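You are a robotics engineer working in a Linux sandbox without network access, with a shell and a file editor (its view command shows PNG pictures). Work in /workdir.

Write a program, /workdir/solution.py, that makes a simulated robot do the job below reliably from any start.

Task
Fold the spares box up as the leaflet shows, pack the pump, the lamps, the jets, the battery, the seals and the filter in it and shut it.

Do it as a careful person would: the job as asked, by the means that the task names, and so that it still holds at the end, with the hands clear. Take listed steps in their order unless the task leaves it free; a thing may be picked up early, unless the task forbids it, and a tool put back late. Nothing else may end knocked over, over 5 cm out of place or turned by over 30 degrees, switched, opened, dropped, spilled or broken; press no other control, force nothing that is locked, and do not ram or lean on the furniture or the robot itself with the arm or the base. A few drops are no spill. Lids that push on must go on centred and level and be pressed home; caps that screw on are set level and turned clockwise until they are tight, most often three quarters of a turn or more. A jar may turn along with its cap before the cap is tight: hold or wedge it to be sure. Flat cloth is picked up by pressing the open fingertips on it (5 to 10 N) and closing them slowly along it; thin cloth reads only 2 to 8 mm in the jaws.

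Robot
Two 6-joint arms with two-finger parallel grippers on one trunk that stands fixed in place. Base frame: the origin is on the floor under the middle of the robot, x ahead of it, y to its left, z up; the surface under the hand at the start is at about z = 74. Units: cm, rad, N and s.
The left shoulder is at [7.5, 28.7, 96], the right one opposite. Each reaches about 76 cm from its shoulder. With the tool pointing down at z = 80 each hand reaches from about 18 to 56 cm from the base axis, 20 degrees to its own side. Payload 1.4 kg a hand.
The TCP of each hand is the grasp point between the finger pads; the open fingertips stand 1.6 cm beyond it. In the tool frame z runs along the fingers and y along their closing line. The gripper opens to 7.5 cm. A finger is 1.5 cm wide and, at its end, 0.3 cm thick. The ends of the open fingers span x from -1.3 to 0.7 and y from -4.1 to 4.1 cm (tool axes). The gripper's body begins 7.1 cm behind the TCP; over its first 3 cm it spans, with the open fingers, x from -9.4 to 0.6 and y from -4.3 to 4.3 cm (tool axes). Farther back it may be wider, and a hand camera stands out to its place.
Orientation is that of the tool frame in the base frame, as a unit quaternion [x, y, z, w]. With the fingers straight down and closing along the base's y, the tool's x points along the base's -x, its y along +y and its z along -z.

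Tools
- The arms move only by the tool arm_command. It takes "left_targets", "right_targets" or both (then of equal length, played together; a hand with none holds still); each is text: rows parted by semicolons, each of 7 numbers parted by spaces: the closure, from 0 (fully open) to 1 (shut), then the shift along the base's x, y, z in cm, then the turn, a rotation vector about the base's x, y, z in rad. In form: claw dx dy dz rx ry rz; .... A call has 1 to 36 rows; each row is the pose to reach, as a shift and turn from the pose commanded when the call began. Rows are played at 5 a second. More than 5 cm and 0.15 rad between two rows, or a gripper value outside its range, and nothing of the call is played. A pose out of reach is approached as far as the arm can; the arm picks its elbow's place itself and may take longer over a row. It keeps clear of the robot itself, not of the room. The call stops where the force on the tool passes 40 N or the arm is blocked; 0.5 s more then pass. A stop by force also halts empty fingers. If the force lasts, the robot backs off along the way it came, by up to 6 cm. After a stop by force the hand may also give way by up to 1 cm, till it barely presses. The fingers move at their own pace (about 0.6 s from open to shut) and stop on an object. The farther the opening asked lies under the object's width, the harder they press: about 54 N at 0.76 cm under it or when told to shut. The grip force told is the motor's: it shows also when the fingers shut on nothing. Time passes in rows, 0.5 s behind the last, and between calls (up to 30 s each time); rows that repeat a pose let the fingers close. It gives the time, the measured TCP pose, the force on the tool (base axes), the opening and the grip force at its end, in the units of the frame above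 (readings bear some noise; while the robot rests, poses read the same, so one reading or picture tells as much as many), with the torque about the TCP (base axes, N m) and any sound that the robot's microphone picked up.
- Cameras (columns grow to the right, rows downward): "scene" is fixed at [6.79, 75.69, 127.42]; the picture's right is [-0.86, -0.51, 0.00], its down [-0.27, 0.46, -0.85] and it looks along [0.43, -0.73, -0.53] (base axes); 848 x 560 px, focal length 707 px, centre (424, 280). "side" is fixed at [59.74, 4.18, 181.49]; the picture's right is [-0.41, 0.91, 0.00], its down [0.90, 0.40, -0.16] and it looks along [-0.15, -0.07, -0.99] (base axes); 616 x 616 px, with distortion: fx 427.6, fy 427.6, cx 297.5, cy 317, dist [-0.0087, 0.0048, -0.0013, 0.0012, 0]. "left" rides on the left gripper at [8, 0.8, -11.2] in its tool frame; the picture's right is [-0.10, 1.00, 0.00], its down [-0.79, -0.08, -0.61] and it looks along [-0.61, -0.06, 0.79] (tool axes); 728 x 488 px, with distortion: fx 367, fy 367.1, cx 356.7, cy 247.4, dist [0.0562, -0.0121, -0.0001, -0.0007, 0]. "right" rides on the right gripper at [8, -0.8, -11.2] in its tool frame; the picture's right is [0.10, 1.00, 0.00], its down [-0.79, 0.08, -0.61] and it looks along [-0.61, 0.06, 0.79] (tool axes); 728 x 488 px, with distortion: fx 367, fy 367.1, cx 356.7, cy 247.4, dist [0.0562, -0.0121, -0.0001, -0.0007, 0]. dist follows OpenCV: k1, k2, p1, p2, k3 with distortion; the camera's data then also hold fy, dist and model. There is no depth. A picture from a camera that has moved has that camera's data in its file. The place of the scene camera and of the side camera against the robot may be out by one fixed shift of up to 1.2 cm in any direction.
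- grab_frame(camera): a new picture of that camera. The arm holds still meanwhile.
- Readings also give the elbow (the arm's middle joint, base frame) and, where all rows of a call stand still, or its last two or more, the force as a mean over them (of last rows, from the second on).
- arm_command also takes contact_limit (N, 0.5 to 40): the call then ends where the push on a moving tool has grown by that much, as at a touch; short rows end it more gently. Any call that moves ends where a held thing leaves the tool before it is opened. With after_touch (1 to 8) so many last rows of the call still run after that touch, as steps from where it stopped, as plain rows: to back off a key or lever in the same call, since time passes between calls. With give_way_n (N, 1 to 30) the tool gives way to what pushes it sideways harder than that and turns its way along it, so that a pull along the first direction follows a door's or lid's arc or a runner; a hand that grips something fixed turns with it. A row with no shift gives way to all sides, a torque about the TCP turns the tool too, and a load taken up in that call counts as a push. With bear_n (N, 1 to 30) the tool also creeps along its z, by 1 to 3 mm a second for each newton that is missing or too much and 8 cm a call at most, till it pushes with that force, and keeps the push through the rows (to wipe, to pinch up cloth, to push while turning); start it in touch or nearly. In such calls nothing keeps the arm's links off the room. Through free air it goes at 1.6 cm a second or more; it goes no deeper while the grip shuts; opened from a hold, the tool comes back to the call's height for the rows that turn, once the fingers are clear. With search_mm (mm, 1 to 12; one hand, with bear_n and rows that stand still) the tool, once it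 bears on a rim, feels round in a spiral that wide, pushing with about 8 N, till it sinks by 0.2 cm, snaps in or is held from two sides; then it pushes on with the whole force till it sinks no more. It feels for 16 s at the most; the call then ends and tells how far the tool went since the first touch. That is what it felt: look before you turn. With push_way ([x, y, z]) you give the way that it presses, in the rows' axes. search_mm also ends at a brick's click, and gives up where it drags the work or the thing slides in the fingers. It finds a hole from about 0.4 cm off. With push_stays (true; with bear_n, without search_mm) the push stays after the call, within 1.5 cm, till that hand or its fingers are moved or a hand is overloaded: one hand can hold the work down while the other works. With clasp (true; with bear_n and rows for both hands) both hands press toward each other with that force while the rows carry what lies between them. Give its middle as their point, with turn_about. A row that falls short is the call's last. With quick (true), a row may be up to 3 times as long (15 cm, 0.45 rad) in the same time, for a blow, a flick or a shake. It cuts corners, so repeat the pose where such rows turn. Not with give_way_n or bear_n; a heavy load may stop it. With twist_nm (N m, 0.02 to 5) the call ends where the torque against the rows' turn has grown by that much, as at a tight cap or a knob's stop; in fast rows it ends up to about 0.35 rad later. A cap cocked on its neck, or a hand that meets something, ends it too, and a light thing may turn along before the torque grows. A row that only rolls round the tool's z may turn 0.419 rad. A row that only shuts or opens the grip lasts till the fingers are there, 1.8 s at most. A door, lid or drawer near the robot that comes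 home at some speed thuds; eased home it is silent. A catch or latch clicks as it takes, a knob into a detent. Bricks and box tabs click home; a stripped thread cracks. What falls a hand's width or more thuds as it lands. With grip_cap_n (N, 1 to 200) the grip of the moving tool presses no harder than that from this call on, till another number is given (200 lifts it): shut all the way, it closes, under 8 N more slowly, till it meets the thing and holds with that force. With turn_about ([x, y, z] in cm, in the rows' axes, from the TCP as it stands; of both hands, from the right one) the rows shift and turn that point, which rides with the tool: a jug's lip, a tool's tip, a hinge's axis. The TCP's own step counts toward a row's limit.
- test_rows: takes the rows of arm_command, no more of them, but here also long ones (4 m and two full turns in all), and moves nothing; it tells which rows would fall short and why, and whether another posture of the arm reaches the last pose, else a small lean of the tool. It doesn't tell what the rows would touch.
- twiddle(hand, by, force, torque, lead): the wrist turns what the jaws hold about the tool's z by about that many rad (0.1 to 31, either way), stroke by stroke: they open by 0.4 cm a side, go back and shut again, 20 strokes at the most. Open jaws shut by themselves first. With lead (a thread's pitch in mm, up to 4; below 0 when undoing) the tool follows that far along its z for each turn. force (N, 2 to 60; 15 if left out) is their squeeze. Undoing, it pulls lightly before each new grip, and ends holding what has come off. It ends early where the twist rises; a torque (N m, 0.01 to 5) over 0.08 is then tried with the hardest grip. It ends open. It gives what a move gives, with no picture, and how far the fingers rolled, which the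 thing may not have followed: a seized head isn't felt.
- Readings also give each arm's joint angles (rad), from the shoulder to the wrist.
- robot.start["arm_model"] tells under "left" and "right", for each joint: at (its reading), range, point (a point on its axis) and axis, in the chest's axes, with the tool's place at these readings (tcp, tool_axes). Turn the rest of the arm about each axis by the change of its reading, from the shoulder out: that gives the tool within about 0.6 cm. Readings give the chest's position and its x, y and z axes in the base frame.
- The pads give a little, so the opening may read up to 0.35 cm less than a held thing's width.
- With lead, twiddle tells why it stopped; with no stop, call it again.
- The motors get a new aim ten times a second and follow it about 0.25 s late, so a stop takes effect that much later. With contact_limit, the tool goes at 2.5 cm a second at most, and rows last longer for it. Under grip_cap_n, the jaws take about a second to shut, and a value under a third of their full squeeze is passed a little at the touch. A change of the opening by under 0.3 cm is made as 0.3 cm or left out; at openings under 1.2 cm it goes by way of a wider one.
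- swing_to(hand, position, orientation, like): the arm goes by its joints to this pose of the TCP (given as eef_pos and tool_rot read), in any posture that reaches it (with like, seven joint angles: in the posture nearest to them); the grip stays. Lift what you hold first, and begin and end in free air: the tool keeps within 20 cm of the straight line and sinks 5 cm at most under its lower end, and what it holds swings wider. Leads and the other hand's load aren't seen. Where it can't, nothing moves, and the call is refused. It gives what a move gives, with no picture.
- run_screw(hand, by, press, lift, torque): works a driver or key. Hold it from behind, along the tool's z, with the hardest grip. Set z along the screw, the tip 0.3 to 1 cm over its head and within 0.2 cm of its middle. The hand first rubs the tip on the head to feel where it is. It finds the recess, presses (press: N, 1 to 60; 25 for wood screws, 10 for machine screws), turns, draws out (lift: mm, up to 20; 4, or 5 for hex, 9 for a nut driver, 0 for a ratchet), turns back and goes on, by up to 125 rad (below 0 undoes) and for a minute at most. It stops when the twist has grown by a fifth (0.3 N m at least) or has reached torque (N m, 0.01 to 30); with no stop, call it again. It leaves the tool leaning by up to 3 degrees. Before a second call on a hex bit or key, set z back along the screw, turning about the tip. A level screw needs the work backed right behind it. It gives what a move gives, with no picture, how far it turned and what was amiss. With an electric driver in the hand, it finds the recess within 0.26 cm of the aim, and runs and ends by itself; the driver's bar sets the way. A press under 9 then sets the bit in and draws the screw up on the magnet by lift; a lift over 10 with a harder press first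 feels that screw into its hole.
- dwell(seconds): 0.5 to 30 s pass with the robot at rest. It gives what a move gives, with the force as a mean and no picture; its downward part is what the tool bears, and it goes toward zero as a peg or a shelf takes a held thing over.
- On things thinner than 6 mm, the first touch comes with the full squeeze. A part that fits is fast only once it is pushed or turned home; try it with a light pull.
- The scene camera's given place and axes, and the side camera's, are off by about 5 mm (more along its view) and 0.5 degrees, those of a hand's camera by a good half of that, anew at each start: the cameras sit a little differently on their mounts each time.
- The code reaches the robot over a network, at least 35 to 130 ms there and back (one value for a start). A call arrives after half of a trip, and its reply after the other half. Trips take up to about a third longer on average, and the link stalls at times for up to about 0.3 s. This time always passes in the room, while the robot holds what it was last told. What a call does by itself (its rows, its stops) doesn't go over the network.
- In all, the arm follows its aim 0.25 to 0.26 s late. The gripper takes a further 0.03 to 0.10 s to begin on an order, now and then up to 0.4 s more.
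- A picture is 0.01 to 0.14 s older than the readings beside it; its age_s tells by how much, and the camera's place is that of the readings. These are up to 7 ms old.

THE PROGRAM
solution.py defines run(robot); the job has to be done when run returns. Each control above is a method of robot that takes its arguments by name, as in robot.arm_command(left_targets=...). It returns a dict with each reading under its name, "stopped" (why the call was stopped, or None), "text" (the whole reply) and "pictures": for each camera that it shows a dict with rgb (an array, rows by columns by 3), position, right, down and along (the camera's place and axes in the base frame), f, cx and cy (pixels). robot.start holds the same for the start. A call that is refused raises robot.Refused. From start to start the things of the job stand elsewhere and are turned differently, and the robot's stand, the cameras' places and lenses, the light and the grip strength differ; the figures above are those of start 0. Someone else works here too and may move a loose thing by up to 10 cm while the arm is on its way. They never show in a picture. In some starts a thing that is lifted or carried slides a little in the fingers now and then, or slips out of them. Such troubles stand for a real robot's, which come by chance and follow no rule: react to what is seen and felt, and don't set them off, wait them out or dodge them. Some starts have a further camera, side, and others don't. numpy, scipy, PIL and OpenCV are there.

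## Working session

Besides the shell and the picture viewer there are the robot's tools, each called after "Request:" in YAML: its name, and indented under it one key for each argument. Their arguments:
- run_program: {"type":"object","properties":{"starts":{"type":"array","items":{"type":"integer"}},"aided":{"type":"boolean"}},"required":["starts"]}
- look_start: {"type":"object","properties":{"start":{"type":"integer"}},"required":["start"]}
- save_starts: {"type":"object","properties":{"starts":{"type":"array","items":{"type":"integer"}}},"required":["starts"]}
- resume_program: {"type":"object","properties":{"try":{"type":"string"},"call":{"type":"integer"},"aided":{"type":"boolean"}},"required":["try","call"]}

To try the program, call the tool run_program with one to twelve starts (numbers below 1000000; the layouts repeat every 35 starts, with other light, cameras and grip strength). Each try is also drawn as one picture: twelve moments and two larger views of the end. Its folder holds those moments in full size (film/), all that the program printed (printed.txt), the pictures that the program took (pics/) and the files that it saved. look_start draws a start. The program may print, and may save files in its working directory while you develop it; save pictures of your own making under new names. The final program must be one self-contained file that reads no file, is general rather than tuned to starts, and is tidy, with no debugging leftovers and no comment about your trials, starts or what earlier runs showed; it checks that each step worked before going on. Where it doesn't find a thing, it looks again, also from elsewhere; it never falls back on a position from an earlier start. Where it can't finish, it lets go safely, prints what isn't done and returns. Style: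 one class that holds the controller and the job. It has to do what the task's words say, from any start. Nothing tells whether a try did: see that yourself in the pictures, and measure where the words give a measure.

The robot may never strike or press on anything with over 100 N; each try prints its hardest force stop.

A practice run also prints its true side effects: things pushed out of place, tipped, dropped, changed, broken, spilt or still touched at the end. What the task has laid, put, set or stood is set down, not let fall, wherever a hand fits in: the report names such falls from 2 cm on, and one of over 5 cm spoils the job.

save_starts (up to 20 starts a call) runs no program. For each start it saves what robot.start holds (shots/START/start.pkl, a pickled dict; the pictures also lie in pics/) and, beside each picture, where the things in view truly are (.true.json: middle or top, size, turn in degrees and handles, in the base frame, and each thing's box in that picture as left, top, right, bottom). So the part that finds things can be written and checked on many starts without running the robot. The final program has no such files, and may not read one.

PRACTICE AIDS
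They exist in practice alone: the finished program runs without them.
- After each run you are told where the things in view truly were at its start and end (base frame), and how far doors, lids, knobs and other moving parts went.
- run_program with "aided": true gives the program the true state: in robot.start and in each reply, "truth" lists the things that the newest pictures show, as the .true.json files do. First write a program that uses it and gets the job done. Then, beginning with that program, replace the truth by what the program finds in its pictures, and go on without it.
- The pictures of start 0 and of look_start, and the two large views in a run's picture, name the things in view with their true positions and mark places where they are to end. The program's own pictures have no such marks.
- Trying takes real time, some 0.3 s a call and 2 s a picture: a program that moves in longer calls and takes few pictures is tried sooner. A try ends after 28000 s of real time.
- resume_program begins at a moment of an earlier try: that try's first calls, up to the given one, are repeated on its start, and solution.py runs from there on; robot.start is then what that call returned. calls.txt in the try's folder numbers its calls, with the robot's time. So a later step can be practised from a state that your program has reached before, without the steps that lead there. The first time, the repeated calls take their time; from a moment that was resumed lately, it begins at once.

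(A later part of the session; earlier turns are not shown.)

```bash
cd /workdir; ls runs/123_start42/pics | grep png | awk -F_ '$1>=525 && $1<=560' | tr '\n' ' '; cat tools/montage.py; grep -n "def raise_back" -B2 -A12 src/e_fold.py; grep -n "def push_back_up" -A32 src/e_fold.py
```

```text
525_scene.png 530_left.png 531_scene.png 546_left.png 547_scene.png 549_left.png 550_scene.png 560_right.png import sys, cv2, numpy as np
def montage(files, cols, w, out, labels=None):
    ims=[]
    for i,f in enumerate(files):
        im=cv2.imread(f) if isinstance(f,str) else f
        h=int(round(im.shape[0]*w/im.shape[1]))
        im=cv2.resize(im,(w,h),interpolation=cv2.INTER_AREA)
        lab=labels[i] if labels else (f.split('/')[-1] if isinstance(f,str) else str(i))
        cv2.putText(im,lab,(4,16),cv2.FONT_HERSHEY_SIMPLEX,0.5,(0,255,255),1,cv2.LINE_AA)
        ims.append(im)
    H=max(i.shape[0] for i in ims)
    ims=[np.pad(i,((0,H-i.shape[0]),(0,0),(0,0))) for i in ims]
    while len(ims)%cols: ims.append(np.zeros_like(ims[0]))
    cv2.imwrite(out,np.vstack([np.hstack(ims[r:r+cols]) for r in range(0,len(ims),cols)]))
if __name__=='__main__':
    montage(sys.argv[4:],int(sys.argv[2]),int(sys.argv[3]),sys.argv[1])
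514-        self.move("left", *[entry for stage in stages for entry in self.nudging(*stage)], step=1.5 if bent else 2.5)
515-
516:    def raise_back(self):
517-        self.working = ("back",)
518-        for _ in range(3):
519-            self.push_back_up(self.grip_wall)
520-            lid = self.folds["lid"]
521-            self.move("left", *self.nudging(90, max(lid, 11), 9, 7.3, 2.5))
522-            self.rest(SETTING)
523-            closure, (last, _) = self.nudging(48, lid, 12.8, 0.2)
524-            away = shifted(last, self.box[:3, :3] @ (0, 3.5, -0.5))
525-            self.move("left", *self.nudging(75, lid, 11.5, 5), *self.nudging(60, lid, 12.8, 2), closure, last, away,
526-                      self.above("left", away, 9), step=2.5)
527-            self.folds["back"] = 50
528-            self.park("left")
497:    def push_back_up(self, hold):
498-        """Get the left hand behind the lid and push until the back wall stands.
499-
500-        A lid that is bent already is pushed next to its hinge: bent farther, it would set its wings down on the ears."""
501-        def plan():
502-            touch = self.nudging(self.folds["back"], self.folds["lid"], 2.2 if bent else 12.8, 0.2)[1][0]
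503-            outside = shifted(touch, self.box[:3, :3] @ (0, 4.5, 0.5 if bent else -0.5))
504-            return shifted(outside, (0, 0, 3)), outside, touch
505-
506-        bent = self.folds["lid"] > 30
507-        _, outside, touch = self.prepare("left", "lid", plan, hold)
508-        stages = [(32, 5, 12.8, 0.2, 1.5), (45, 8, 12.8, 2, 1.5), (60, 8, 12.8, 4, 1.6), (75, 8, 11.5, 6, 1.8, -1), (88, 8, 9, 7.3, 2, -1)]
509-        if bent:
510-            stages = [(65, 0, 2.0, 0.2, 2), (78, 0, 1.9, 0.2, 3), (90, 0, 1.9, 0.2, 4, -1), (90, 0, 5.5, 3.8, 4, -1, 1.7), (90, 0, 9, 7.3, 4, -1, 1.7)]
511-        stages = [(back, max(lid, self.folds["lid"]), *rest) for back, lid, *rest in stages if back > min(self.folds["back"] + 3, 80)]
512-        self.move("left", 0.97, self.above("left", outside, 5), outside, grip_cap_n=200)
513-        self.move("left", touch, step=1.5)
514-        self.move("left", *[entry for stage in stages for entry in self.nudging(*stage)], step=1.5 if bent else 2.5)
515-
516-    def raise_back(self):
517-        self.working = ("back",)
518-        for _ in range(3):
519-            self.push_back_up(self.grip_wall)
520-            lid = self.folds["lid"]
521-            self.move("left", *self.nudging(90, max(lid, 11), 9, 7.3, 2.5))
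522-            self.rest(SETTING)
523-            closure, (last, _) = self.nudging(48, lid, 12.8, 0.2)
524-            away = shifted(last, self.box[:3, :3] @ (0, 3.5, -0.5))
525-            self.move("left", *self.nudging(75, lid, 11.5, 5), *self.nudging(60, lid, 12.8, 2), closure, last, away,
526-                      self.above("left", away, 9), step=2.5)
527-            self.folds["back"] = 50
528-            self.park("left")
529-            self.travel("right", self.overlook("right", 16), 0)
```

```bash
cd /workdir; sed -n 528,540p src/e_fold.py; ls runs/123_start42/pics | grep png | wc -l;  ls runs/123_start42/pics | grep png | tail -90 | head -50 | tr '\n' ' '; cat tools/rep.py | head -50
```

```text
            self.park("left")
            self.travel("right", self.overlook("right", 16), 0)
            self.look("right")
            if self.folds["back"] > 30:
                self.working = ()
                return
        raise Unfinished("the back wall doesn't stay up")

    def tucking(self, back, lid, flap, normal=0.0, off=0.0):
        """The pose and push of the right hand's shut fingers on the flap's outside, near its free edge."""
        frame = panel_frames(self.box, {**self.folds, "back": back, "lid": lid, "flap": flap})["flap"]
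        corner = (0, np.interp(back + lid + flap, (215, 240), (-0.2, 0.4)), 0.1)
        target = pose(apply(frame, (0, 32.26, -off)), self.box[:3, :3] @ rot("x", 42) @ DOWN, TIP + corner)
234
521_scene.png 524_right.png 525_scene.png 530_left.png 531_scene.png 546_left.png 547_scene.png 549_left.png 550_scene.png 560_right.png 561_scene.png 564_left.png 566_left.png 576_left.png 578_left.png 584_left.png 585_scene.png 587_left.png 588_scene.png 589_side.png 592_left.png 593_scene.png 594_side.png 597_left.png 598_scene.png 599_side.png 607_left.png 609_left.png 614_left.png 615_scene.png 617_left.png 618_scene.png 619_side.png 622_left.png 623_scene.png 624_side.png 627_left.png 628_scene.png 629_side.png 637_left.png 639_left.png 646_left.png 647_scene.png 649_left.png 650_scene.png 651_side.png 654_left.png 655_scene.png 656_side.png 659_left.png """replay helpers: load(run, ck) -> job ; shot(run, n) -> job ready to repeat the look at call n"""
import sys,os,json,glob,pickle,numpy as np,cv2
from PIL import Image
os.chdir('/workdir/tmp')
np.set_printoptions(precision=2,suppress=True,linewidth=200)
exec(''.join(open(f).read() for f in sorted(glob.glob('/workdir/src/[a-h]_*.py'))))
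def rdir(run):
    n,_,st=str(run).partition('.');return glob.glob('/workdir/runs/%03d_start%s'%(int(n),st or '*'))[0]
class Tape:
    class Refused(Exception): pass
    def __init__(s,run,k=0):
        R=rdir(run);n=pickle.load(open(R+'/shots.pkl','rb'))['grabs']
        F=sorted(glob.glob(R+'/pics/*.png'),key=lambda f:int(f.split('/')[-1].split('_')[0]))
        s.files=F[len(F)-n:];s.k=k
        st=int(R.split('start')[-1]);p=f'/workdir/shots/{st}/start.pkl'
        if os.path.exists(p): s.start=pickle.load(open(p,'rb'))
    def grab_frame(s,camera):
        f=s.files[s.k];s.k+=1;assert f.endswith(camera+'.png'),(f,camera)
        d=json.load(open(f[:-4]+'.json'));d['rgb']=np.array(Image.open(f).convert('RGB'));return {'pictures':{camera:d}}
    def arm_command(s,**k): raise RuntimeError('would move')
def restore(raw,robot):
    s=SparesBoxJob.__new__(SparesBoxJob);s.__dict__.update(pickle.loads(raw));s.robot=robot;return s
def load(run,ck='end'): return restore(open(f'{rdir(run)}/ck_{ck}.pkl','rb').read(),Tape(run))
def shots(run): return pickle.load(open(rdir(run)+'/shots.pkl','rb'))['shots']
def shot(run,n):
    h=[h for h in shots(run) if h['n']==n][0]
    return restore(h['state'],Tape(run,h['grab'])),h
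def overlay(s,v,box,folds):
    im=v['rgb'][...,::-1].astype(np.uint8).copy()
    im[v['clear']<0.5]=im[v['clear']<0.5]//2+np.array([60,0,0],np.uint8)
    e=s.outline(v,box,folds)
    if len(e['pixels']):
        st,_=s.edge_strength(v,e,2);st=st.max(1)
        for p,f,k in zip(e['pixels'],e['free'],st):
            cv2.circle(im,(int(round(p[0])),int(round(p[1]))),2 if v['camera'] in HANDS else 1,((0,255,0) if k>0.2 else (0,0,255)) if f else ((255,255,0) if k>0.13 else (255,0,255)),-1)
    return im
def side_by_side(ims,name='m'):
    h=max(i.shape[0] for i in ims)
    cv2.imwrite(f'/workdir/tmp/{name}.png',np.hstack([cv2.copyMakeBorder(i,0,h-i.shape[0],0,0,0) for i in ims]))
if __name__=='__main__':
    s,h=shot(sys.argv[1],int(sys.argv[2]));kind,hand,*unsure=h['call']
    s.drift[hand]=np.eye(4);views=[s.view(c) for c in (hand,'scene')]
    s.working=tuple(unsure);f=s.track(views);print(unsure,f['share'],f['hits'],f['box'][:2,3],heading(f['box']),'true',h.get('true box',np.eye(4))[:2,3])
    print({k:(round(s.folds[k]),round(v),h.get('true',{}).get(k)) for k,v in f['folds'].items() if abs(v)>3 or k in unsure})
    side_by_side([overlay(s,v,f['box'],f['folds']) for v in views])
```

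```bash
cd /workdir; P=runs/123_start42/pics; python3 tools/montage.py tmp/m.png 3 520 $P/560_right.png $P/561_scene.png $P/564_left.png $P/566_left.png $P/576_left.png $P/578_left.png $P/584_left.png $P/585_scene.png $P/589_side.png
```

```text
(no output)
```

View /workdir/tmp/m.png

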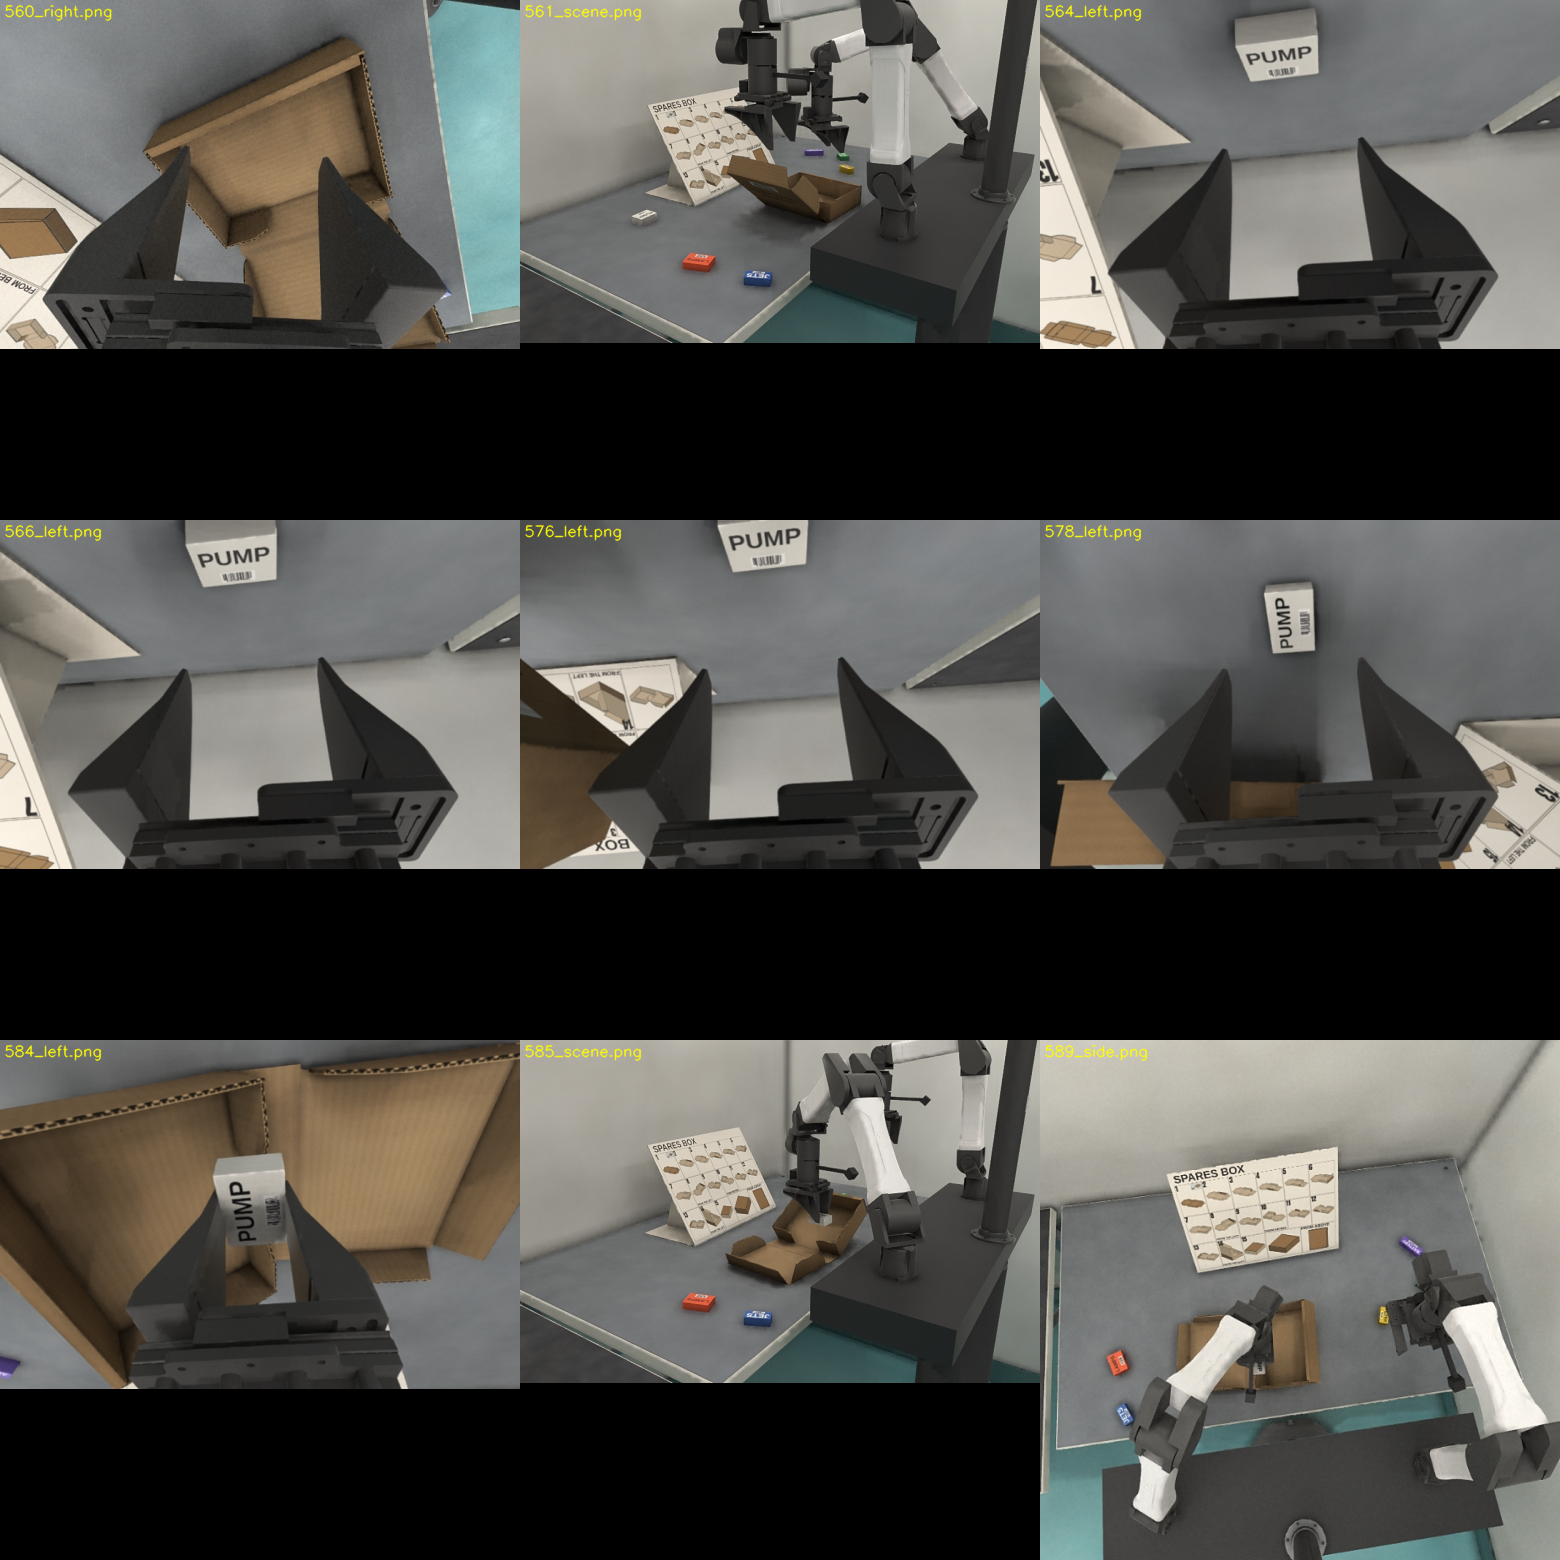

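```bash
cd /workdir; cat src/a_head.py
```

```text
"""Fold the spares box as its leaflet shows, pack the six cartons in it and shut it.

Lengths are in cm, angles in degrees unless they are joint angles, poses are 4 x 4 matrices.
The box frame has its origin on the table under the middle of the box's floor, X across the
blank and Y toward the lid. Where the lid lies to the robot's right, the program works in the
mirror image of the room, so "left" always names the hand on the lid's side.
"""
from functools import partial

import cv2
import numpy as np
from scipy.ndimage import gaussian_filter, map_coordinates
from scipy.optimize import least_squares
from scipy.spatial import ConvexHull
from scipy.spatial.transform import Rotation

HANDS = ("left", "right")
OTHER = {"left": "right", "right": "left"}
JOINTS = [0, 1, 3, 4, 5, 6]
STIFFNESS = np.array([8000, 8000, 8000, 1000, 1000, 1000.0])  # N cm / rad
TABLE = 74.0
TABLE_LENGTH = 120.0
CARD = 0.3
OPENING = 7.5
DOWN = np.diag([-1.0, 1.0, -1.0])
TIP = np.array([0.0, 0.0, 1.5])
SET = 0.63  # the share of a fold, beyond its first 8 degrees, that a crease keeps
SETTING = 5.0  # seconds for which a fold is held
LEANS = (0, 12, 24, 35, 43)
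FRONT_GRIP = 3.2  # X of the right hand on the front wall, which leaves room for the left hand beside it
# work: how far the middle of the box should stand from the table's front edge, its least and greatest x, its heading
STATIONS = {
    "far side": (3, 39.0, 40.0, -5),
    "near side": (13, 39.5, 47.0, -5),
    "front": (8, 40.2, 43.0, -5),
    "back ear": (8, 38.0, 41.5, -5),
    "far wing": (6, 39.0, 41.0, -5),
    "near wing": (10.5, 39.5, 45.0, -5),
    "near wing's swing": (10, 43.0, 45.0, 20),
    "lid": (8, 39.0, 42.0, -5),
}
# the shapes in which a box is sought that has moved while one of these creases was worked
GUESSES = {
    "front": [{"front": 10, "top": 0, "inner": 0}, {"front": 88, "top": 88, "inner": 88}],
    "back": [{"back": 0, "lid": 0}, {"back": 45, "lid": 22}, {"back": 88, "lid": 88}],
}
# name: size, the logarithms of its red and blue over its green (None for white), its X and its heading in the box
CARTONS = {
    "pump": ((5.0, 3.6, 2.0), None, -4.9, 0),
    "lamps": ((5.6, 4.0, 1.7), (0.87, -0.36), 1.2, 90),
    "jets": ((5.2, 2.6, 1.8), (-0.35, 0.47), 6.1, 90),
    "battery": ((7.0, 2.2, 2.0), (0.22, 0.63), -5.2, 90),
    "seals": ((4.4, 3.4, 1.7), (-0.62, -0.48), 0.5, 90),
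    "filter": ((4.6, 2.4, 2.1), (0.2, -1.2), 5.8, 90),
}


def _symmetric(half):
    return half + [(-x, y) for x, y in reversed(half)]


def _blank():
    """name: (parent, a point of the crease, the crease's axis, the flat outline)"""
    panels = {
        "floor": (None, (0, 0), (1, 0), _symmetric([(10.15, -8.15), (10.15, 8.15)])),
        "front": ("floor", (0, -8.15), (-1, 0), _symmetric([(10.3, -13.47), (10.3, -8.15)])),
        "top": ("front", (0, -13.47), (-1, 0), _symmetric([(9.9, -14.15), (9.9, -13.47)])),
        "inner": ("top", (0, -14.15), (-1, 0), _symmetric([(9.66, -19.15), (9.88, -14.15)])),
        "back": ("floor", (0, 8.15), (1, 0), _symmetric([(10.15, 8.15), (10.15, 13.46)])),
        "lid": ("back", (0, 13.46), (1, 0), _symmetric([(9.75, 13.46), (9.75, 28.76)])),
        "flap": ("lid", (0, 28.76), (1, 0), _symmetric([(9.24, 28.76), (8.1, 33.2)])),
    }
    ear = [(10.47, 7.83), (15.27, 7.83), (15.27, 11.85), (14.27, 13.72), (10.47, 13.72)]
    wing = [(9.75, 14.1), (10.6, 14.2), (11.5, 14.75), (12.45, 16.0), (13.45, 17.55),
            (14.2, 19.0), (14.2, 26.5), (9.75, 28.2)]
    side = [(10.15, -7.83), (15.45, -7.83), (15.45, 7.83), (10.15, 7.83)]
    for s in (1, -1):
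        panels["side", s] = ("floor", (s * 10.15, 0), (0, -s), [(s * x, y) for x, y in side])
        panels["wing", s] = ("lid", (s * 9.75, 0), (0, -s), [(s * x, y) for x, y in wing])
        for name, e in (("front ear", -1), ("back ear", 1)):
            panels[name, s] = (("side", s), (0, e * 7.83), (e, 0), [(s * x, e * y) for x, y in ear])
    return panels


PANELS = _blank()
CREASES = [name for name in PANELS if name != "floor"]


def _lineage(name):
    return [] if name == "floor" else [name] + _lineage(PANELS[name][0])


CARRIES = np.array([[crease in _lineage(name) for crease in CREASES] for name in PANELS])


class Unfinished(Exception):
    """A step could not be done."""


def unit(v):
    return np.asarray(v, float) / np.linalg.norm(v)


def spin(vector):
    """The rotation matrix of a rotation vector in rad."""
    angle = np.linalg.norm(vector)
    if angle < 1e-12:
        return np.eye(3)
    x, y, z = np.asarray(vector) / angle
    k = np.array([[0, -z, y], [z, 0, -x], [-y, x, 0]])
    return np.eye(3) + np.sin(angle) * k + (1 - np.cos(angle)) * k @ k


def rot(axis, degrees):
    return spin(np.eye(3)["xyz".index(axis)] * np.radians(degrees))


def across(flip, lean):
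    """The tool's axes in a crease's frame: the fingers close across the crease and lean along it."""
    return rot("z", 90 * flip) @ rot("y", -lean) @ DOWN


def rotation_of(axes):
    """The nearest rotation to three given axes."""
    return Rotation.from_matrix(np.array(axes, float).T).as_matrix()


def turn_of(matrix):
    return Rotation.from_matrix(matrix[:3, :3]).as_rotvec()


def pose(position=(0, 0, 0), rotation=np.eye(3), point=(0, 0, 0)):
    """The pose with this rotation that puts its own point at position."""
    result = np.eye(4)
    result[:3, :3] = rotation
    result[:3, 3] = np.asarray(position, float) - rotation @ np.asarray(point, float)
    return result


def about(centre, step):
    """A shift step[:3] and a turn step[3:] about centre."""
    return pose(centre + np.asarray(step[:3]), spin(step[3:]), centre)


def apply(frame, points):
    return np.asarray(points, float) @ frame[:3, :3].T + frame[:3, 3]


def inverse(frame):
    return pose((0, 0, 0), frame[:3, :3].T, frame[:3, 3])


def gap(a, b):
    """The shift and turn that lead from pose b to pose a."""
    return np.r_[a[:3, 3] - b[:3, 3], turn_of(a[:3, :3] @ b[:3, :3].T)]


def shifted(frame, shift):
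    return pose(shift) @ frame


def blend(a, b, share):
    step = gap(b, a) * share
    return pose(a[:3, 3] + step[:3], spin(step[3:]) @ a[:3, :3])


def wrap(degrees, period=360.0):
    return (degrees + period / 2) % period - period / 2


def heading(frame):
    return np.degrees(np.arctan2(frame[1, 0], frame[0, 0]))


def cuboid(xs, ys, zs):
    return np.stack(np.meshgrid(xs, ys, zs, indexing="ij"), -1).reshape(-1, 3).astype(float)


def block(size, step=None):
    """The corners of a carton that stands on its origin, or points on and in it that lie a step apart."""
    return cuboid(*(np.linspace(0, s, 2 + int(s / step) if step else 2) for s in size)) - (size[0] / 2, size[1] / 2, 0)


def table_grid(xs, ys, z):
    return cuboid(xs, ys, (z,)).reshape(len(xs), len(ys), 3)


def gripper_parts(width):
    """Convex lumps of the gripper in the tool frame."""
    parts = [cuboid((-9.5, 0.7), (-4.4, 4.4), (-7.9, -5.6)), cuboid((-7.3, -1.5), (-2.9, 2.9), (-20, -7.9))]
    for s in (1, -1):
        def slab(x, thick, z):
            return cuboid((x, 0.65), (s * width / 2, s * (width / 2 + thick)), (z,))
        parts.append(np.vstack([slab(-0.8, 0.3, 1.6), slab(-3.4, 0.85, -1.0)]))
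        parts.append(np.vstack([slab(-3.4, 0.85, -1.0), slab(-6.3, 1.8, -3.5)]))
        parts.append(np.vstack([slab(-6.3, 1.8, -3.5), slab(-9.6, 2.5, -4.8), slab(-9.6, 2.5, -6.0)]))
    return parts + [cuboid((-2, 9.5), (-1.6, 1.6), (-12.7, -9.7))]


def filled(part):
    """Points on and in a convex lump."""
    return np.unique(np.vstack([part[:, None] + share * (part - part[:, None]) for share in (0.25, 0.5)]).reshape(-1, 3), axis=0)


BODY = np.vstack([filled(part) for part in gripper_parts(OPENING)])
HOUSING = np.vstack([gripper_parts(OPENING)[k] for k in (0, 1, -1)])


def clearance(tool, width, points):
    """About how far the gripper stays from the nearest of these points."""
    local = apply(inverse(tool), points)
    local = local[np.linalg.norm(local, axis=1) < 23]
    planes = [ConvexHull(part).equations for part in gripper_parts(width)]
    return min((local @ plane[:, :3].T + plane[:, 3]).max(1).min(initial=10.0) for plane in planes)


def panel_frames(box, folds):
    """Where each panel's flat outline is carried by the creases."""
    frames = {}
    for name, (parent, point, axis, _) in PANELS.items():
        if parent is None:
            frames[name] = box
        else:
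            turn = np.radians(folds[name]) * np.array([*axis, 0.0])
            frames[name] = frames[parent] @ about(np.array([*point, CARD / 2]), np.r_[0, 0, 0, turn])
    return frames


def within(outline, points, margin=0.0):
    """Which points lie in a convex outline that is grown by margin."""
    corners = np.asarray(outline, float)
    along = np.roll(corners, -1, 0) - corners
    normals = np.c_[along[:, 1], -along[:, 0]] / np.linalg.norm(along, axis=1)[:, None]
    normals *= np.sign(((corners - corners.mean(0)) * normals).sum(1))[:, None]
    return (points[..., :2] @ normals.T - (corners * normals).sum(1) < margin).all(-1)


def project(view, points):
    x, y, z = np.moveaxis(apply(inverse(view["pose"]), points), -1, 0)
    z = np.maximum(z, 0.05)
    x, y = x / z, y / z
    k1, k2, p1, p2, k3 = view["dist"]
    r2 = np.minimum(x * x + y * y, 3.0)
    gain = 1 + r2 * (k1 + r2 * (k2 + r2 * k3))
    x, y = (x * gain + 2 * p1 * x * y + p2 * (r2 + 2 * x * x),
            y * gain + 2 * p2 * x * y + p1 * (r2 + 2 * y * y))
    return np.stack([view["fx"] * x + view["cx"], view["fy"] * y + view["cy"]], -1)


def sample(image, pixels, outside=0.0):
    return map_coordinates(image, [pixels[..., 1], pixels[..., 0]], order=1, cval=outside)


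def peak(scores, offsets):
    """The place and height of each row's maximum, between the samples."""
    rows = np.arange(len(scores))
    best = np.clip(scores.argmax(1), 1, scores.shape[1] - 2)
    a, b, c = scores[rows, best - 1], scores[rows, best], scores[rows, best + 1]
    share = np.clip(0.5 * (a - c) / np.minimum(a - 2 * b + c, -1e-6), -1, 1)
    return offsets[best] + share * (offsets[1] - offsets[0]), b


def _edge_samples():
    """Points along the panels' borders: panel, place, outward normal, the crease that lies there."""
    rows = []
    for index, (name, (_, _, _, outline)) in enumerate(PANELS.items()):
        corners = np.array(outline, float)
        for a, b in zip(corners, np.roll(corners, -1, 0)):
            length = np.linalg.norm(b - a)
            if length < 1.0:
                continue
            normal = unit([b[1] - a[1], a[0] - b[0]])
            normal *= np.sign(normal @ (a - corners.mean(0)))
            crease = -1
            for k, other in enumerate(CREASES):
                parent, point, axis, _ = PANELS[other]
                off = [abs((c[0] - point[0]) * axis[1] - (c[1] - point[1]) * axis[0]) for c in (a, b)]
                if name in (other, parent) and max(off) < 0.05:
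                    crease = k
            for share in np.linspace(0.35 / length, 1 - 0.35 / length, max(2, int(length / 0.6))):
                place = a + share * (b - a)
                tab = name == "inner" and normal[1] < -0.9
                if tab and min(abs(abs(place[0]) - 3.95), abs(abs(place[0]) - 7.25)) < 0.4:
                    continue
                place[1] -= 0.28 * (tab and 4 < abs(place[0]) < 7.2)
                rows.append([index, *place, *normal, crease])
    for x in np.r_[np.arange(4.2, 7.1, 0.4), -np.arange(4.2, 7.1, 0.4)]:
        rows += [[0, x, -7.68, 0, 1, -2], [0, x, -7.22, 0, -1, -2]]
    return np.array(rows)


def _face_samples(outline):
    low, high = np.min(outline, 0), np.max(outline, 0)
    points = cuboid(*(np.linspace(a, b, 2 + int(b - a)) for a, b in zip(low, high)), (CARD / 2,))
    return points[within(outline, points, 0.2)]


EDGES = _edge_samples()
FACES = {name: _face_samples(panel[3]) for name, panel in PANELS.items()}
```

```bash
cd /workdir; python3 tools/build.py - last=2; sed -n 1,200p src/c_see.py | grep -n "def " ; grep -n "def survey" -A50 src/c_see.py src/e_fold.py | cut -d- -f3- | head -80
```

```text
2170 lines
4:    def camera_pose(self, picture):
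7:    def view(self, camera, picture=None):
22:    def place(self, view):
29:    def unhidden(self, view):
51:    def lens_shift(self, view):
61:        def seen(shift):
79:    def covered(self, frames, eye, points, margin):
92:    def outline(self, view, box, folds, panels=None):
122:    def edge_strength(self, view, edges, reach):
135:    def fit_box(self, views, box, folds, box_spread, fold_spread, view_spread, reaches, panels=None):
187:    def pivot(self, view):
195:    def top_view(self, view, key, grid):
200:    def find_box(self, views, yaws, folds):
src/c_see.py:342:    def survey_poses(self, hand):
        """Poses of many kinds from which a hand's camera sees the blank and the table beside it."""
        way = 1 if hand == "right" else -1
        middle = np.clip(apply(self.box, (-3, 5, 0)), (34, -5, TABLE), (39, 5, TABLE))
        stances = [(0, -8, 18, 0, 0), (0, -8, 12, 40, 0), (2, -2, 9, 90, 0), (8, -5, 9, 80, 25), (-3, -3, 9, 50, 25),
                   (-2, -5, 9, 0, 0), (0, -18, 9, 90, 0), (12, -26, 14, 50, 25), (2, -38, 16, 55, 0)]
        poses = [pose(middle + (x, way * y, z), rot("z", way * turn) @ rot("y", -lean) @ DOWN) for x, y, z, turn, lean in stances]
        return [target for target in poses if self.reaches(hand, target)]

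    def find_blank(self):
        self.move_both({hand: [0, self.home(hand)] for hand in HANDS})
        for hand in (None, *HANDS):
            if hand:
                self.move(hand, self.overlook(hand))
            box = self.find_box([self.view(camera) for camera in (*HANDS, *self.fixed)], np.arange(0, 360, 4), self.folds)
            if hand:
                self.park(hand)
            if box is not None:
                self.box = box
                return
        raise Unfinished("the blank isn't to be seen")

src/c_see.py:364:    def survey(self):
        """Find the blank, the table and the cartons, and set the arms and cameras right by the blank."""
        self.find_blank()
        if abs(heading(self.box)) > 90:
            self.swap_sides()
        for _ in range(3):
            views = [self.view(camera) for camera in (*self.fixed, *HANDS)]
            first = self.locate_view(views[0])
            for hand in HANDS:
                for target in self.survey_poses(hand):
                    self.move(hand, target)
                    views.append(self.view(hand))
                self.park(hand)
                shifts = [self.lens_shift(view) for view in views if view["camera"] == hand]
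                self.lens_error[hand] = pose(np.median(shifts, 0))
            last = self.locate_view(self.view("scene"))
            if first and last and np.linalg.norm(apply(last["in box"] @ inverse(first["in box"]), (0, 0, 0))) < 1.0:
                sightings = [sighting for sighting in map(self.locate_view, views) if sighting]
                if all(sum(sighting["camera"] == hand for sighting in sightings) >= 4 for hand in HANDS):
                    break
            self.find_blank()
        else:
            raise Unfinished("the blank can't be measured")
        self.calibrate(sightings)
        for view in views:
            self.place(view)
        self.table = self.find_table(views)
        self.note_cartons(views)
```

Request:
run_program:
  starts: [51]
  aided: true

```text
start 51: the program ran to its end; ended at 104 s after 86 calls; force stops 0; side effects: none; picture: runs/124_start51/film.png
truly, at the start (base frame, cm): spares box middle [33.6, -18.3, 74.1], turned -17.0 degrees; pump middle [45.3, 26.5, 75.0], turned 17.0 degrees; spares box inside top [33.6, -18.2, 74.3], turned -17.0 degrees; lamps middle [31.6, 33.5, 74.8], turned -118.0 degrees; jets middle [40.2, 37.7, 74.9], turned 167.0 degrees; battery middle [36.6, -54.6, 75.0], turned 119.0 degrees; seals middle [27.1, -48.7, 74.8], turned -176.0 degrees; filter middle [58.1, -25.8, 75.0], turned -165.0 degrees; spares box inner wall middle [28.5, -34.3, 74.1], turned to -0.0 degrees (shut 90.0, open 0.0); spares box wall top middle [29.4, -31.5, 74.1], turned to -0.0 degrees (shut 90.0, open 0.0); spares box front wall middle [30.3, -28.7, 74.1], turned to -0.0 degrees (shut 90.0, open 0.0); spares box right front ear middle [42.5, -32.4, 74.1], turned to -0.0 degrees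 (shut 90.0, open 0.0); spares box lid flap middle [42.8, 11.2, 74.1], turned to 0.0 degrees (shut 90.0, open 0.0); spares box left front ear middle [18.1, -24.8, 74.1], turned to -0.0 degrees (shut 90.0, open 0.0); spares box left lid wing middle [28.8, 5.6, 74.1], turned to 0.0 degrees (shut 90.0, open 0.0)
truly, at the end (base frame, cm): spares box middle [33.6, -18.3, 74.1], turned -17.0 degrees; pump middle [47.6, 41.4, 75.0], turned 16.0 degrees; spares box inside top [33.6, -18.2, 74.3], turned -17.0 degrees; lamps middle [33.1, 42.7, 74.8], turned -154.0 degrees; jets middle [41.6, 45.9, 74.9], turned -155.0 degrees; battery middle [36.6, -54.6, 75.0], turned 119.0 degrees; seals middle [27.1, -48.7, 74.8], turned -176.0 degrees; filter middle [58.1, -25.8, 75.0], turned -165.0 degrees; spares box front wall middle [30.3, -28.7, 74.1], turned to -0.0 degrees (shut 90.0, open 0.0); spares box wall top middle [29.4, -31.5, 74.1], turned to -0.0 degrees (shut 90.0, open 0.0); spares box inner wall middle [28.5, -34.3, 74.1], turned to -0.0 degrees (shut 90.0, open 0.0); spares box right front ear middle [42.5, -32.4, 74.1], turned to -0.0 degrees (shut 90.0, open 0.0); spares box left front ear middle [18.1, -24.8, 74.1], turned to -0.0 degrees (shut 90.0, open 0.0); spares box right side middle [45.8, -22.2, 74.1], turned to 0.0 degrees (shut 90.0, open 0.0); spares box left side middle [21.3, -14.5, 74.1], turned to 0.0 degrees (shut 90.0, open 0.0); spares box back wall middle [36.8, -8.0, 74.1], turned to -0.0 degrees (shut 90.0, open 0.0)
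truly, parts that move: spares box inner wall turns from 90 (shut) to 0 (open) degrees: -0 at the start, -0 to -0 on the way, -0 at the end; spares box wall top turns from 90 (shut) to 0 (open) degrees: -0 at the start, -0 to -0 on the way, -0 at the end; spares box front wall turns from 90 (shut) to 0 (open) degrees: -0 at the start, -0 to -0 on the way, -0 at the end; spares box right front ear turns from 90 (shut) to 0 (open) degrees: -0 at the start, -0 to -0 on the way, -0 at the end; spares box lid flap turns from 90 (shut) to 0 (open) degrees: 0 at the start, 0 to 0 on the way, 0 at the end; spares box left front ear turns from 90 (shut) to 0 (open) degrees: -0 at the start, -0 to -0 on the way, -0 at the end; spares box left lid wing turns from 90 (shut) to 0 (open) degrees: 0 at the start, 0 to 0 on the way, 0 at the end; spares box left side turns from 90 (shut) to 0 (open) degrees: 0 at the start, 0 to 0 on the way, 0 at the end
```

```bash
cd /workdir; nproc; free -m; sed -n 1,50p src/c_see.py; sed -n 195,341p src/c_see.py
```

```text
2
               total        used        free      shared  buff/cache   available
Mem:            3984         393        3366          13         471        3591
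Swap:              0           0           0

    # ---------------------------------------------------------------- pictures

    def camera_pose(self, picture):
        return self.mirrored(pose(picture["position"], rotation_of([picture["right"], picture["down"], picture["along"]])))

    def view(self, camera, picture=None):
        """A new picture, with the camera's true pose and a mask of what the robot doesn't hide."""
        if picture is None:
            picture = self.robot.grab_frame(camera=self.limb(camera))["pictures"][self.limb(camera)]
        smooth = gaussian_filter(np.asarray(picture["rgb"], np.float32), (0.7, 0.7, 0))
        view = {"camera": camera, "rgb": smooth, "fx": picture["f"], "fy": self.mirror * picture.get("fy", picture["f"]),
                "cx": picture["cx"], "cy": picture["cy"], "dist": picture.get("dist", np.zeros(5)) * np.array([1, 1, self.mirror, 1, 1]),
                "warm": smooth[..., 0] - smooth[..., 2], "light": smooth.mean(2),
                "tint": np.log((smooth[..., 0] + 6) / (smooth[..., 2] + 6)), "told": self.camera_pose(picture)}
        if camera in HANDS:
            view["joints"] = self.solve(camera, view["told"] @ inverse(self.mount[camera]), self.joints(camera))[0]
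        self.place(view)
        view["clear"] = self.unhidden(view)
        return view

    def place(self, view):
        camera = view["camera"]
        if camera in HANDS:
            view["pose"] = self.real(camera, view["joints"]) @ self.mount[camera] @ self.lens_error[camera]
        else:
            view["pose"] = view["told"] @ self.lens_error[camera]

    def unhidden(self, view):
        lumps = [cuboid((-6, 16.6), (-41, 41), (84, 92))]
        for hand in HANDS:
            own = hand == view["camera"]
            joints = view["joints"] if own else self.joints(hand)
            parts = gripper_parts(self.width(hand))
            lumps += [apply(self.real(hand, joints), part) for part in (parts[:-1] if own else parts)]
            _, points, axes = self.forward(hand, joints)
            links = [*points[:5], points[4] + 6 * axes[4] * self.chain[hand]["sense"] * self.mirror]
            ball = cuboid((-3, 3), (-3, 3), (-3, 3))
            lumps += [np.vstack([a + ball, b + ball]) for a, b in zip(links, links[1:]) if not own]
        hidden = np.zeros(view["light"].shape, np.uint8)
        for lump in lumps:
            points = (lump[:, None, None] + np.linspace(0, 1, 5)[:, None] * (lump[None] - lump[:, None])[:, :, None])
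            points = points.reshape(-1, 3)
            points = points[apply(inverse(view["pose"]), points)[:, 2] > 1.0]
            if len(points) > 2:
                pixels = np.clip(project(view, points), -3000, 3000).astype(np.int32)
                cv2.fillConvexPoly(hidden, cv2.convexHull(pixels), 1)
        hidden = cv2.dilate(hidden, np.ones((11, 11) if view["camera"] in HANDS else (5, 5)))
        return (hidden == 0).astype(np.float32)

    def top_view(self, view, key, grid):
        pixels = project(view, grid)
        seen = (sample(view["clear"], pixels) > 0.99) & (apply(inverse(view["pose"]), grid)[..., 2] > 1)
        return sample(view[key], pixels), seen

    def find_box(self, views, yaws, folds):
        """The box's rough pose: its shape, as each camera would see it, is slid and turned over the card-coloured places."""
        cell = 0.75
        grid = table_grid(np.arange(-15, 105, cell), np.arange(-75, 75, cell), TABLE + CARD)
        span = np.arange(-49, 50) * cell
        votes = []
        for view in views:
            tint, seen = self.top_view(view, "tint", grid)
            votes.append((seen * np.clip((tint - 0.27) / 0.12, -1, 1) * (tint < 0.95)).astype(np.float32))
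        flat = max(map(abs, folds.values())) < 5
        best = (-np.inf, None)
        for yaw in yaws:
            frames = panel_frames(pose(self.box[:3, 3], rot("z", yaw)), folds)
            points = table_grid(span, span, CARD).reshape(-1, 3) + self.box[:3, 3]
            scores = 0
            for view, vote in [(views[0], sum(votes))] if flat else zip(views, votes):
                shape = self.covered(frames, view["pose"][:3, 3], points, 0.2)[1].reshape(99, 99).astype(np.float32)
                scores = scores + cv2.matchTemplate(vote, shape, cv2.TM_CCORR)
            i, j = np.unravel_index(scores.argmax(), scores.shape)
            if scores[i, j] > best[0]:
                best = (scores[i, j], pose(grid[i + 49, j + 49] - (0, 0, CARD), rot("z", yaw)))
        return best[1] if best[0] * cell ** 2 > 250 else None

    def scan_folds(self, views, box, folds, name):
        """The angles of a crease, and of the creases that go with it, that agree best with the pictures."""
        coarse = np.arange(0, 97, 6.0)
        options = {"front": [{"front": a, "top": b, "inner": b} for a in coarse for b in coarse],
                   "back": [{"back": a, "lid": b} for a in coarse for b in coarse]}
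        options = options.get(name, [{name: a} for a in (np.arange(30, 98.0) if name == "lid" else np.arange(0, 124, 3.0))])
        moved = CARRIES[:, CREASES.index(name)]
        scores = np.array([-0.02 * sum(abs(angle - folds[key]) for key, angle in option.items()) for option in options])

        def parts(option, wanted):
            return {key: frame for (key, frame), taken in zip(panel_frames(box, {**folds, **option}).items(), wanted) if taken}

        for view in views:
            eye = view["pose"][:3, 3]
            crease = apply(parts({}, moved)[name], (*PANELS[name][1], 0))
            span = np.linspace(-24, 24, 61)
            points = table_grid(span, span, 0).reshape(-1, 3) @ view["pose"][:3, :3].T + crease
            tint, seen = self.top_view(view, "tint", points)
            seen &= ~self.covered(parts({}, ~moved), eye, points, 0.3)[1]
            points, votes = points[seen], 0.3 * np.clip((tint[seen] - 0.27) / 0.12, -1, 1)
            scores += [votes[self.covered(parts(option, moved), eye, points, 0.0)[1]].sum() for option in options]
        for k in np.argsort(-scores)[:45]:
            for view in views:
                edges = self.outline(view, box, {**folds, **options[k]}, moved)
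                strength, _ = self.edge_strength(view, edges, 4 if view["camera"] in HANDS else 1)
                scores[k] += 100 + (np.clip(strength.max(1, initial=0), 0, 0.45) - 0.17).sum()
        return options[scores.argmax()]

    def track(self, views, held=()):
        """Fit the box to new views; the creases that are being worked may stand at any angle."""
        def doubt(view):
            return np.repeat((0.3, 0.01) if view["camera"] in HANDS else (0.03, 0.0004), 3)

        def fit(box, folds, reaches, loose, panels):
            spread = {name: 6.0 if name in loose else 0.02 if name in (*self.locked, *held) else 3.0 for name in CREASES}
            return self.fit_box(views, box, folds, (1.5, 1.5, 0.02, 0.001, 0.001, 0.08), spread, doubt, reaches, panels)

        sure = ~CARRIES[:, [CREASES.index(name) for name in self.working]].any(1)
        result = fit(self.box, self.folds, (45, 30, 18, 10, 5), (), sure)
        poses = [view["pose"] for view in views]
        for guess in [{}] + [guess for name in self.working for guess in GUESSES.get(name, ())]:
            if result["share"] < 0.55:
                for view in views:
                    self.place(view)
                box = self.find_box(views, heading(self.box) + np.arange(-48, 49, 4), {**self.folds, **guess})
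                second = result if box is None else fit(box, {**self.folds, **guess}, (30, 18, 10, 5), (), sure)
                if second["hits"] > result["hits"]:
                    result, poses = second, [view["pose"] for view in views]
        for view, frame in zip(views, poses):
            view["pose"] = frame
        folds, loose = result["folds"], {}
        for name in self.working:
            loose.update(self.scan_folds(views, result["box"], {**folds, **loose}, name))
        return fit(result["box"], {**folds, **loose}, (18, 10, 5, 3) if loose.keys() & {"top", "lid"} else (10, 5, 3), loose, None)

    def look(self, hand, held=()):
        """Measure the box, its creases other than the held ones, and where this hand truly is beside it."""
        self.take_stock(hand)
        for attempt, needed in enumerate((0.5, 0.48, 0.45, 0.35)):
            self.drift[hand] = np.eye(4)
            views = [self.view(camera) for camera in (hand, *self.fixed[:attempt + 1])]
            told = views[0]["pose"]
            fit = self.track(views, held)
            if fit["share"] > needed and fit["first share"] > needed - 0.15 and fit["hits"] > 40:
                self.box, self.folds = pose((*fit["box"][:2, 3], TABLE), rot("z", heading(fit["box"]))), fit["folds"]
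                self.drift[hand], self.watcher = views[0]["pose"] @ inverse(told), hand
                return views
            if attempt == 1:
                self.move(hand, self.above(hand, self.aim(hand), 8))
            elif attempt == 2:
                self.move(hand, self.overlook(hand))
            self.rest(1)
        raise Unfinished("the box can't be made out")

    def overlook(self, hand, height=25):
        """A pose from which a hand's camera sees the box."""
        way = 1 if hand == "right" else -1
        return pose((np.clip(self.box[0, 3] - 2, 34, 40), -14 * way + 6, TABLE + height), rot("z", 55 * way) @ DOWN)

    def locate_view(self, view):
        """A view's pose against the flat blank, with its information matrix, or None."""
        for search in (False, True):
            box = self.find_box([view], heading(self.box) + np.arange(-12, 13, 3), self.folds) if search else self.box
            if box is not None:
                moved = dict(view)
                fit = self.fit_box([moved], box, self.folds, np.full(6, 1e-5), dict.fromkeys(CREASES, 0.01),
                                   lambda _: np.repeat((1.5, 0.06), 3), (60, 45, 30, 20, 12, 7, 4, 3, 3))
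                if fit["share"] > 0.6 and fit["hits"] > 50:
                    return {**moved, "in box": inverse(box) @ moved["pose"], "information": fit["information"][-6:, -6:]}
        return None

    def calibrate(self, sightings):
        """Find the arms' and the fixed cameras' errors, and the blank's pose, from views of the blank."""
        spread = np.r_[5, 5, 0.2, np.tile(np.r_[np.full(6, 0.03), 0.02, 0.02, 0.03], 2),
                       np.tile([0.9, 0.9, 0.9, 0.008, 0.008, 0.008], len(self.fixed))]
        first = self.box
        for hand in HANDS:
            self.drift[hand] = np.eye(4)
        roots = []
        for view in sightings:
            play = np.r_[np.full(3, 0.12), np.full(3, 0.004)] if view["camera"] in HANDS else np.full(6, 1e-4)
            roots.append(np.linalg.cholesky(np.linalg.inv(np.linalg.inv(view["information"]) + np.diag(play ** 2))).T)

        def residuals(x):
            self.box = about(first[:3, 3], np.r_[x[:2], 0, 0, 0, x[2]]) @ first
            for k, hand in enumerate(HANDS):
                self.arm_error[hand] = x[3 + 9 * k:12 + 9 * k]
            for k, camera in enumerate(self.fixed):
                self.lens_error[camera] = about(np.zeros(3), x[21 + 6 * k:27 + 6 * k])
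            result = [x / spread]
            for view, root in zip(sightings, roots):
                self.place(view)
                measured = {**view, "pose": self.box @ view["in box"]}
                result.append(root @ np.r_[self.pivot(measured) - self.pivot(view), gap(measured["pose"], view["pose"])[3:]])
            return np.concatenate(result)

        best = least_squares(residuals, np.zeros(len(spread)), x_scale=spread, loss="soft_l1", f_scale=2.0, max_nfev=12)
        return residuals(best.x)[len(spread):].reshape(-1, 6)
```

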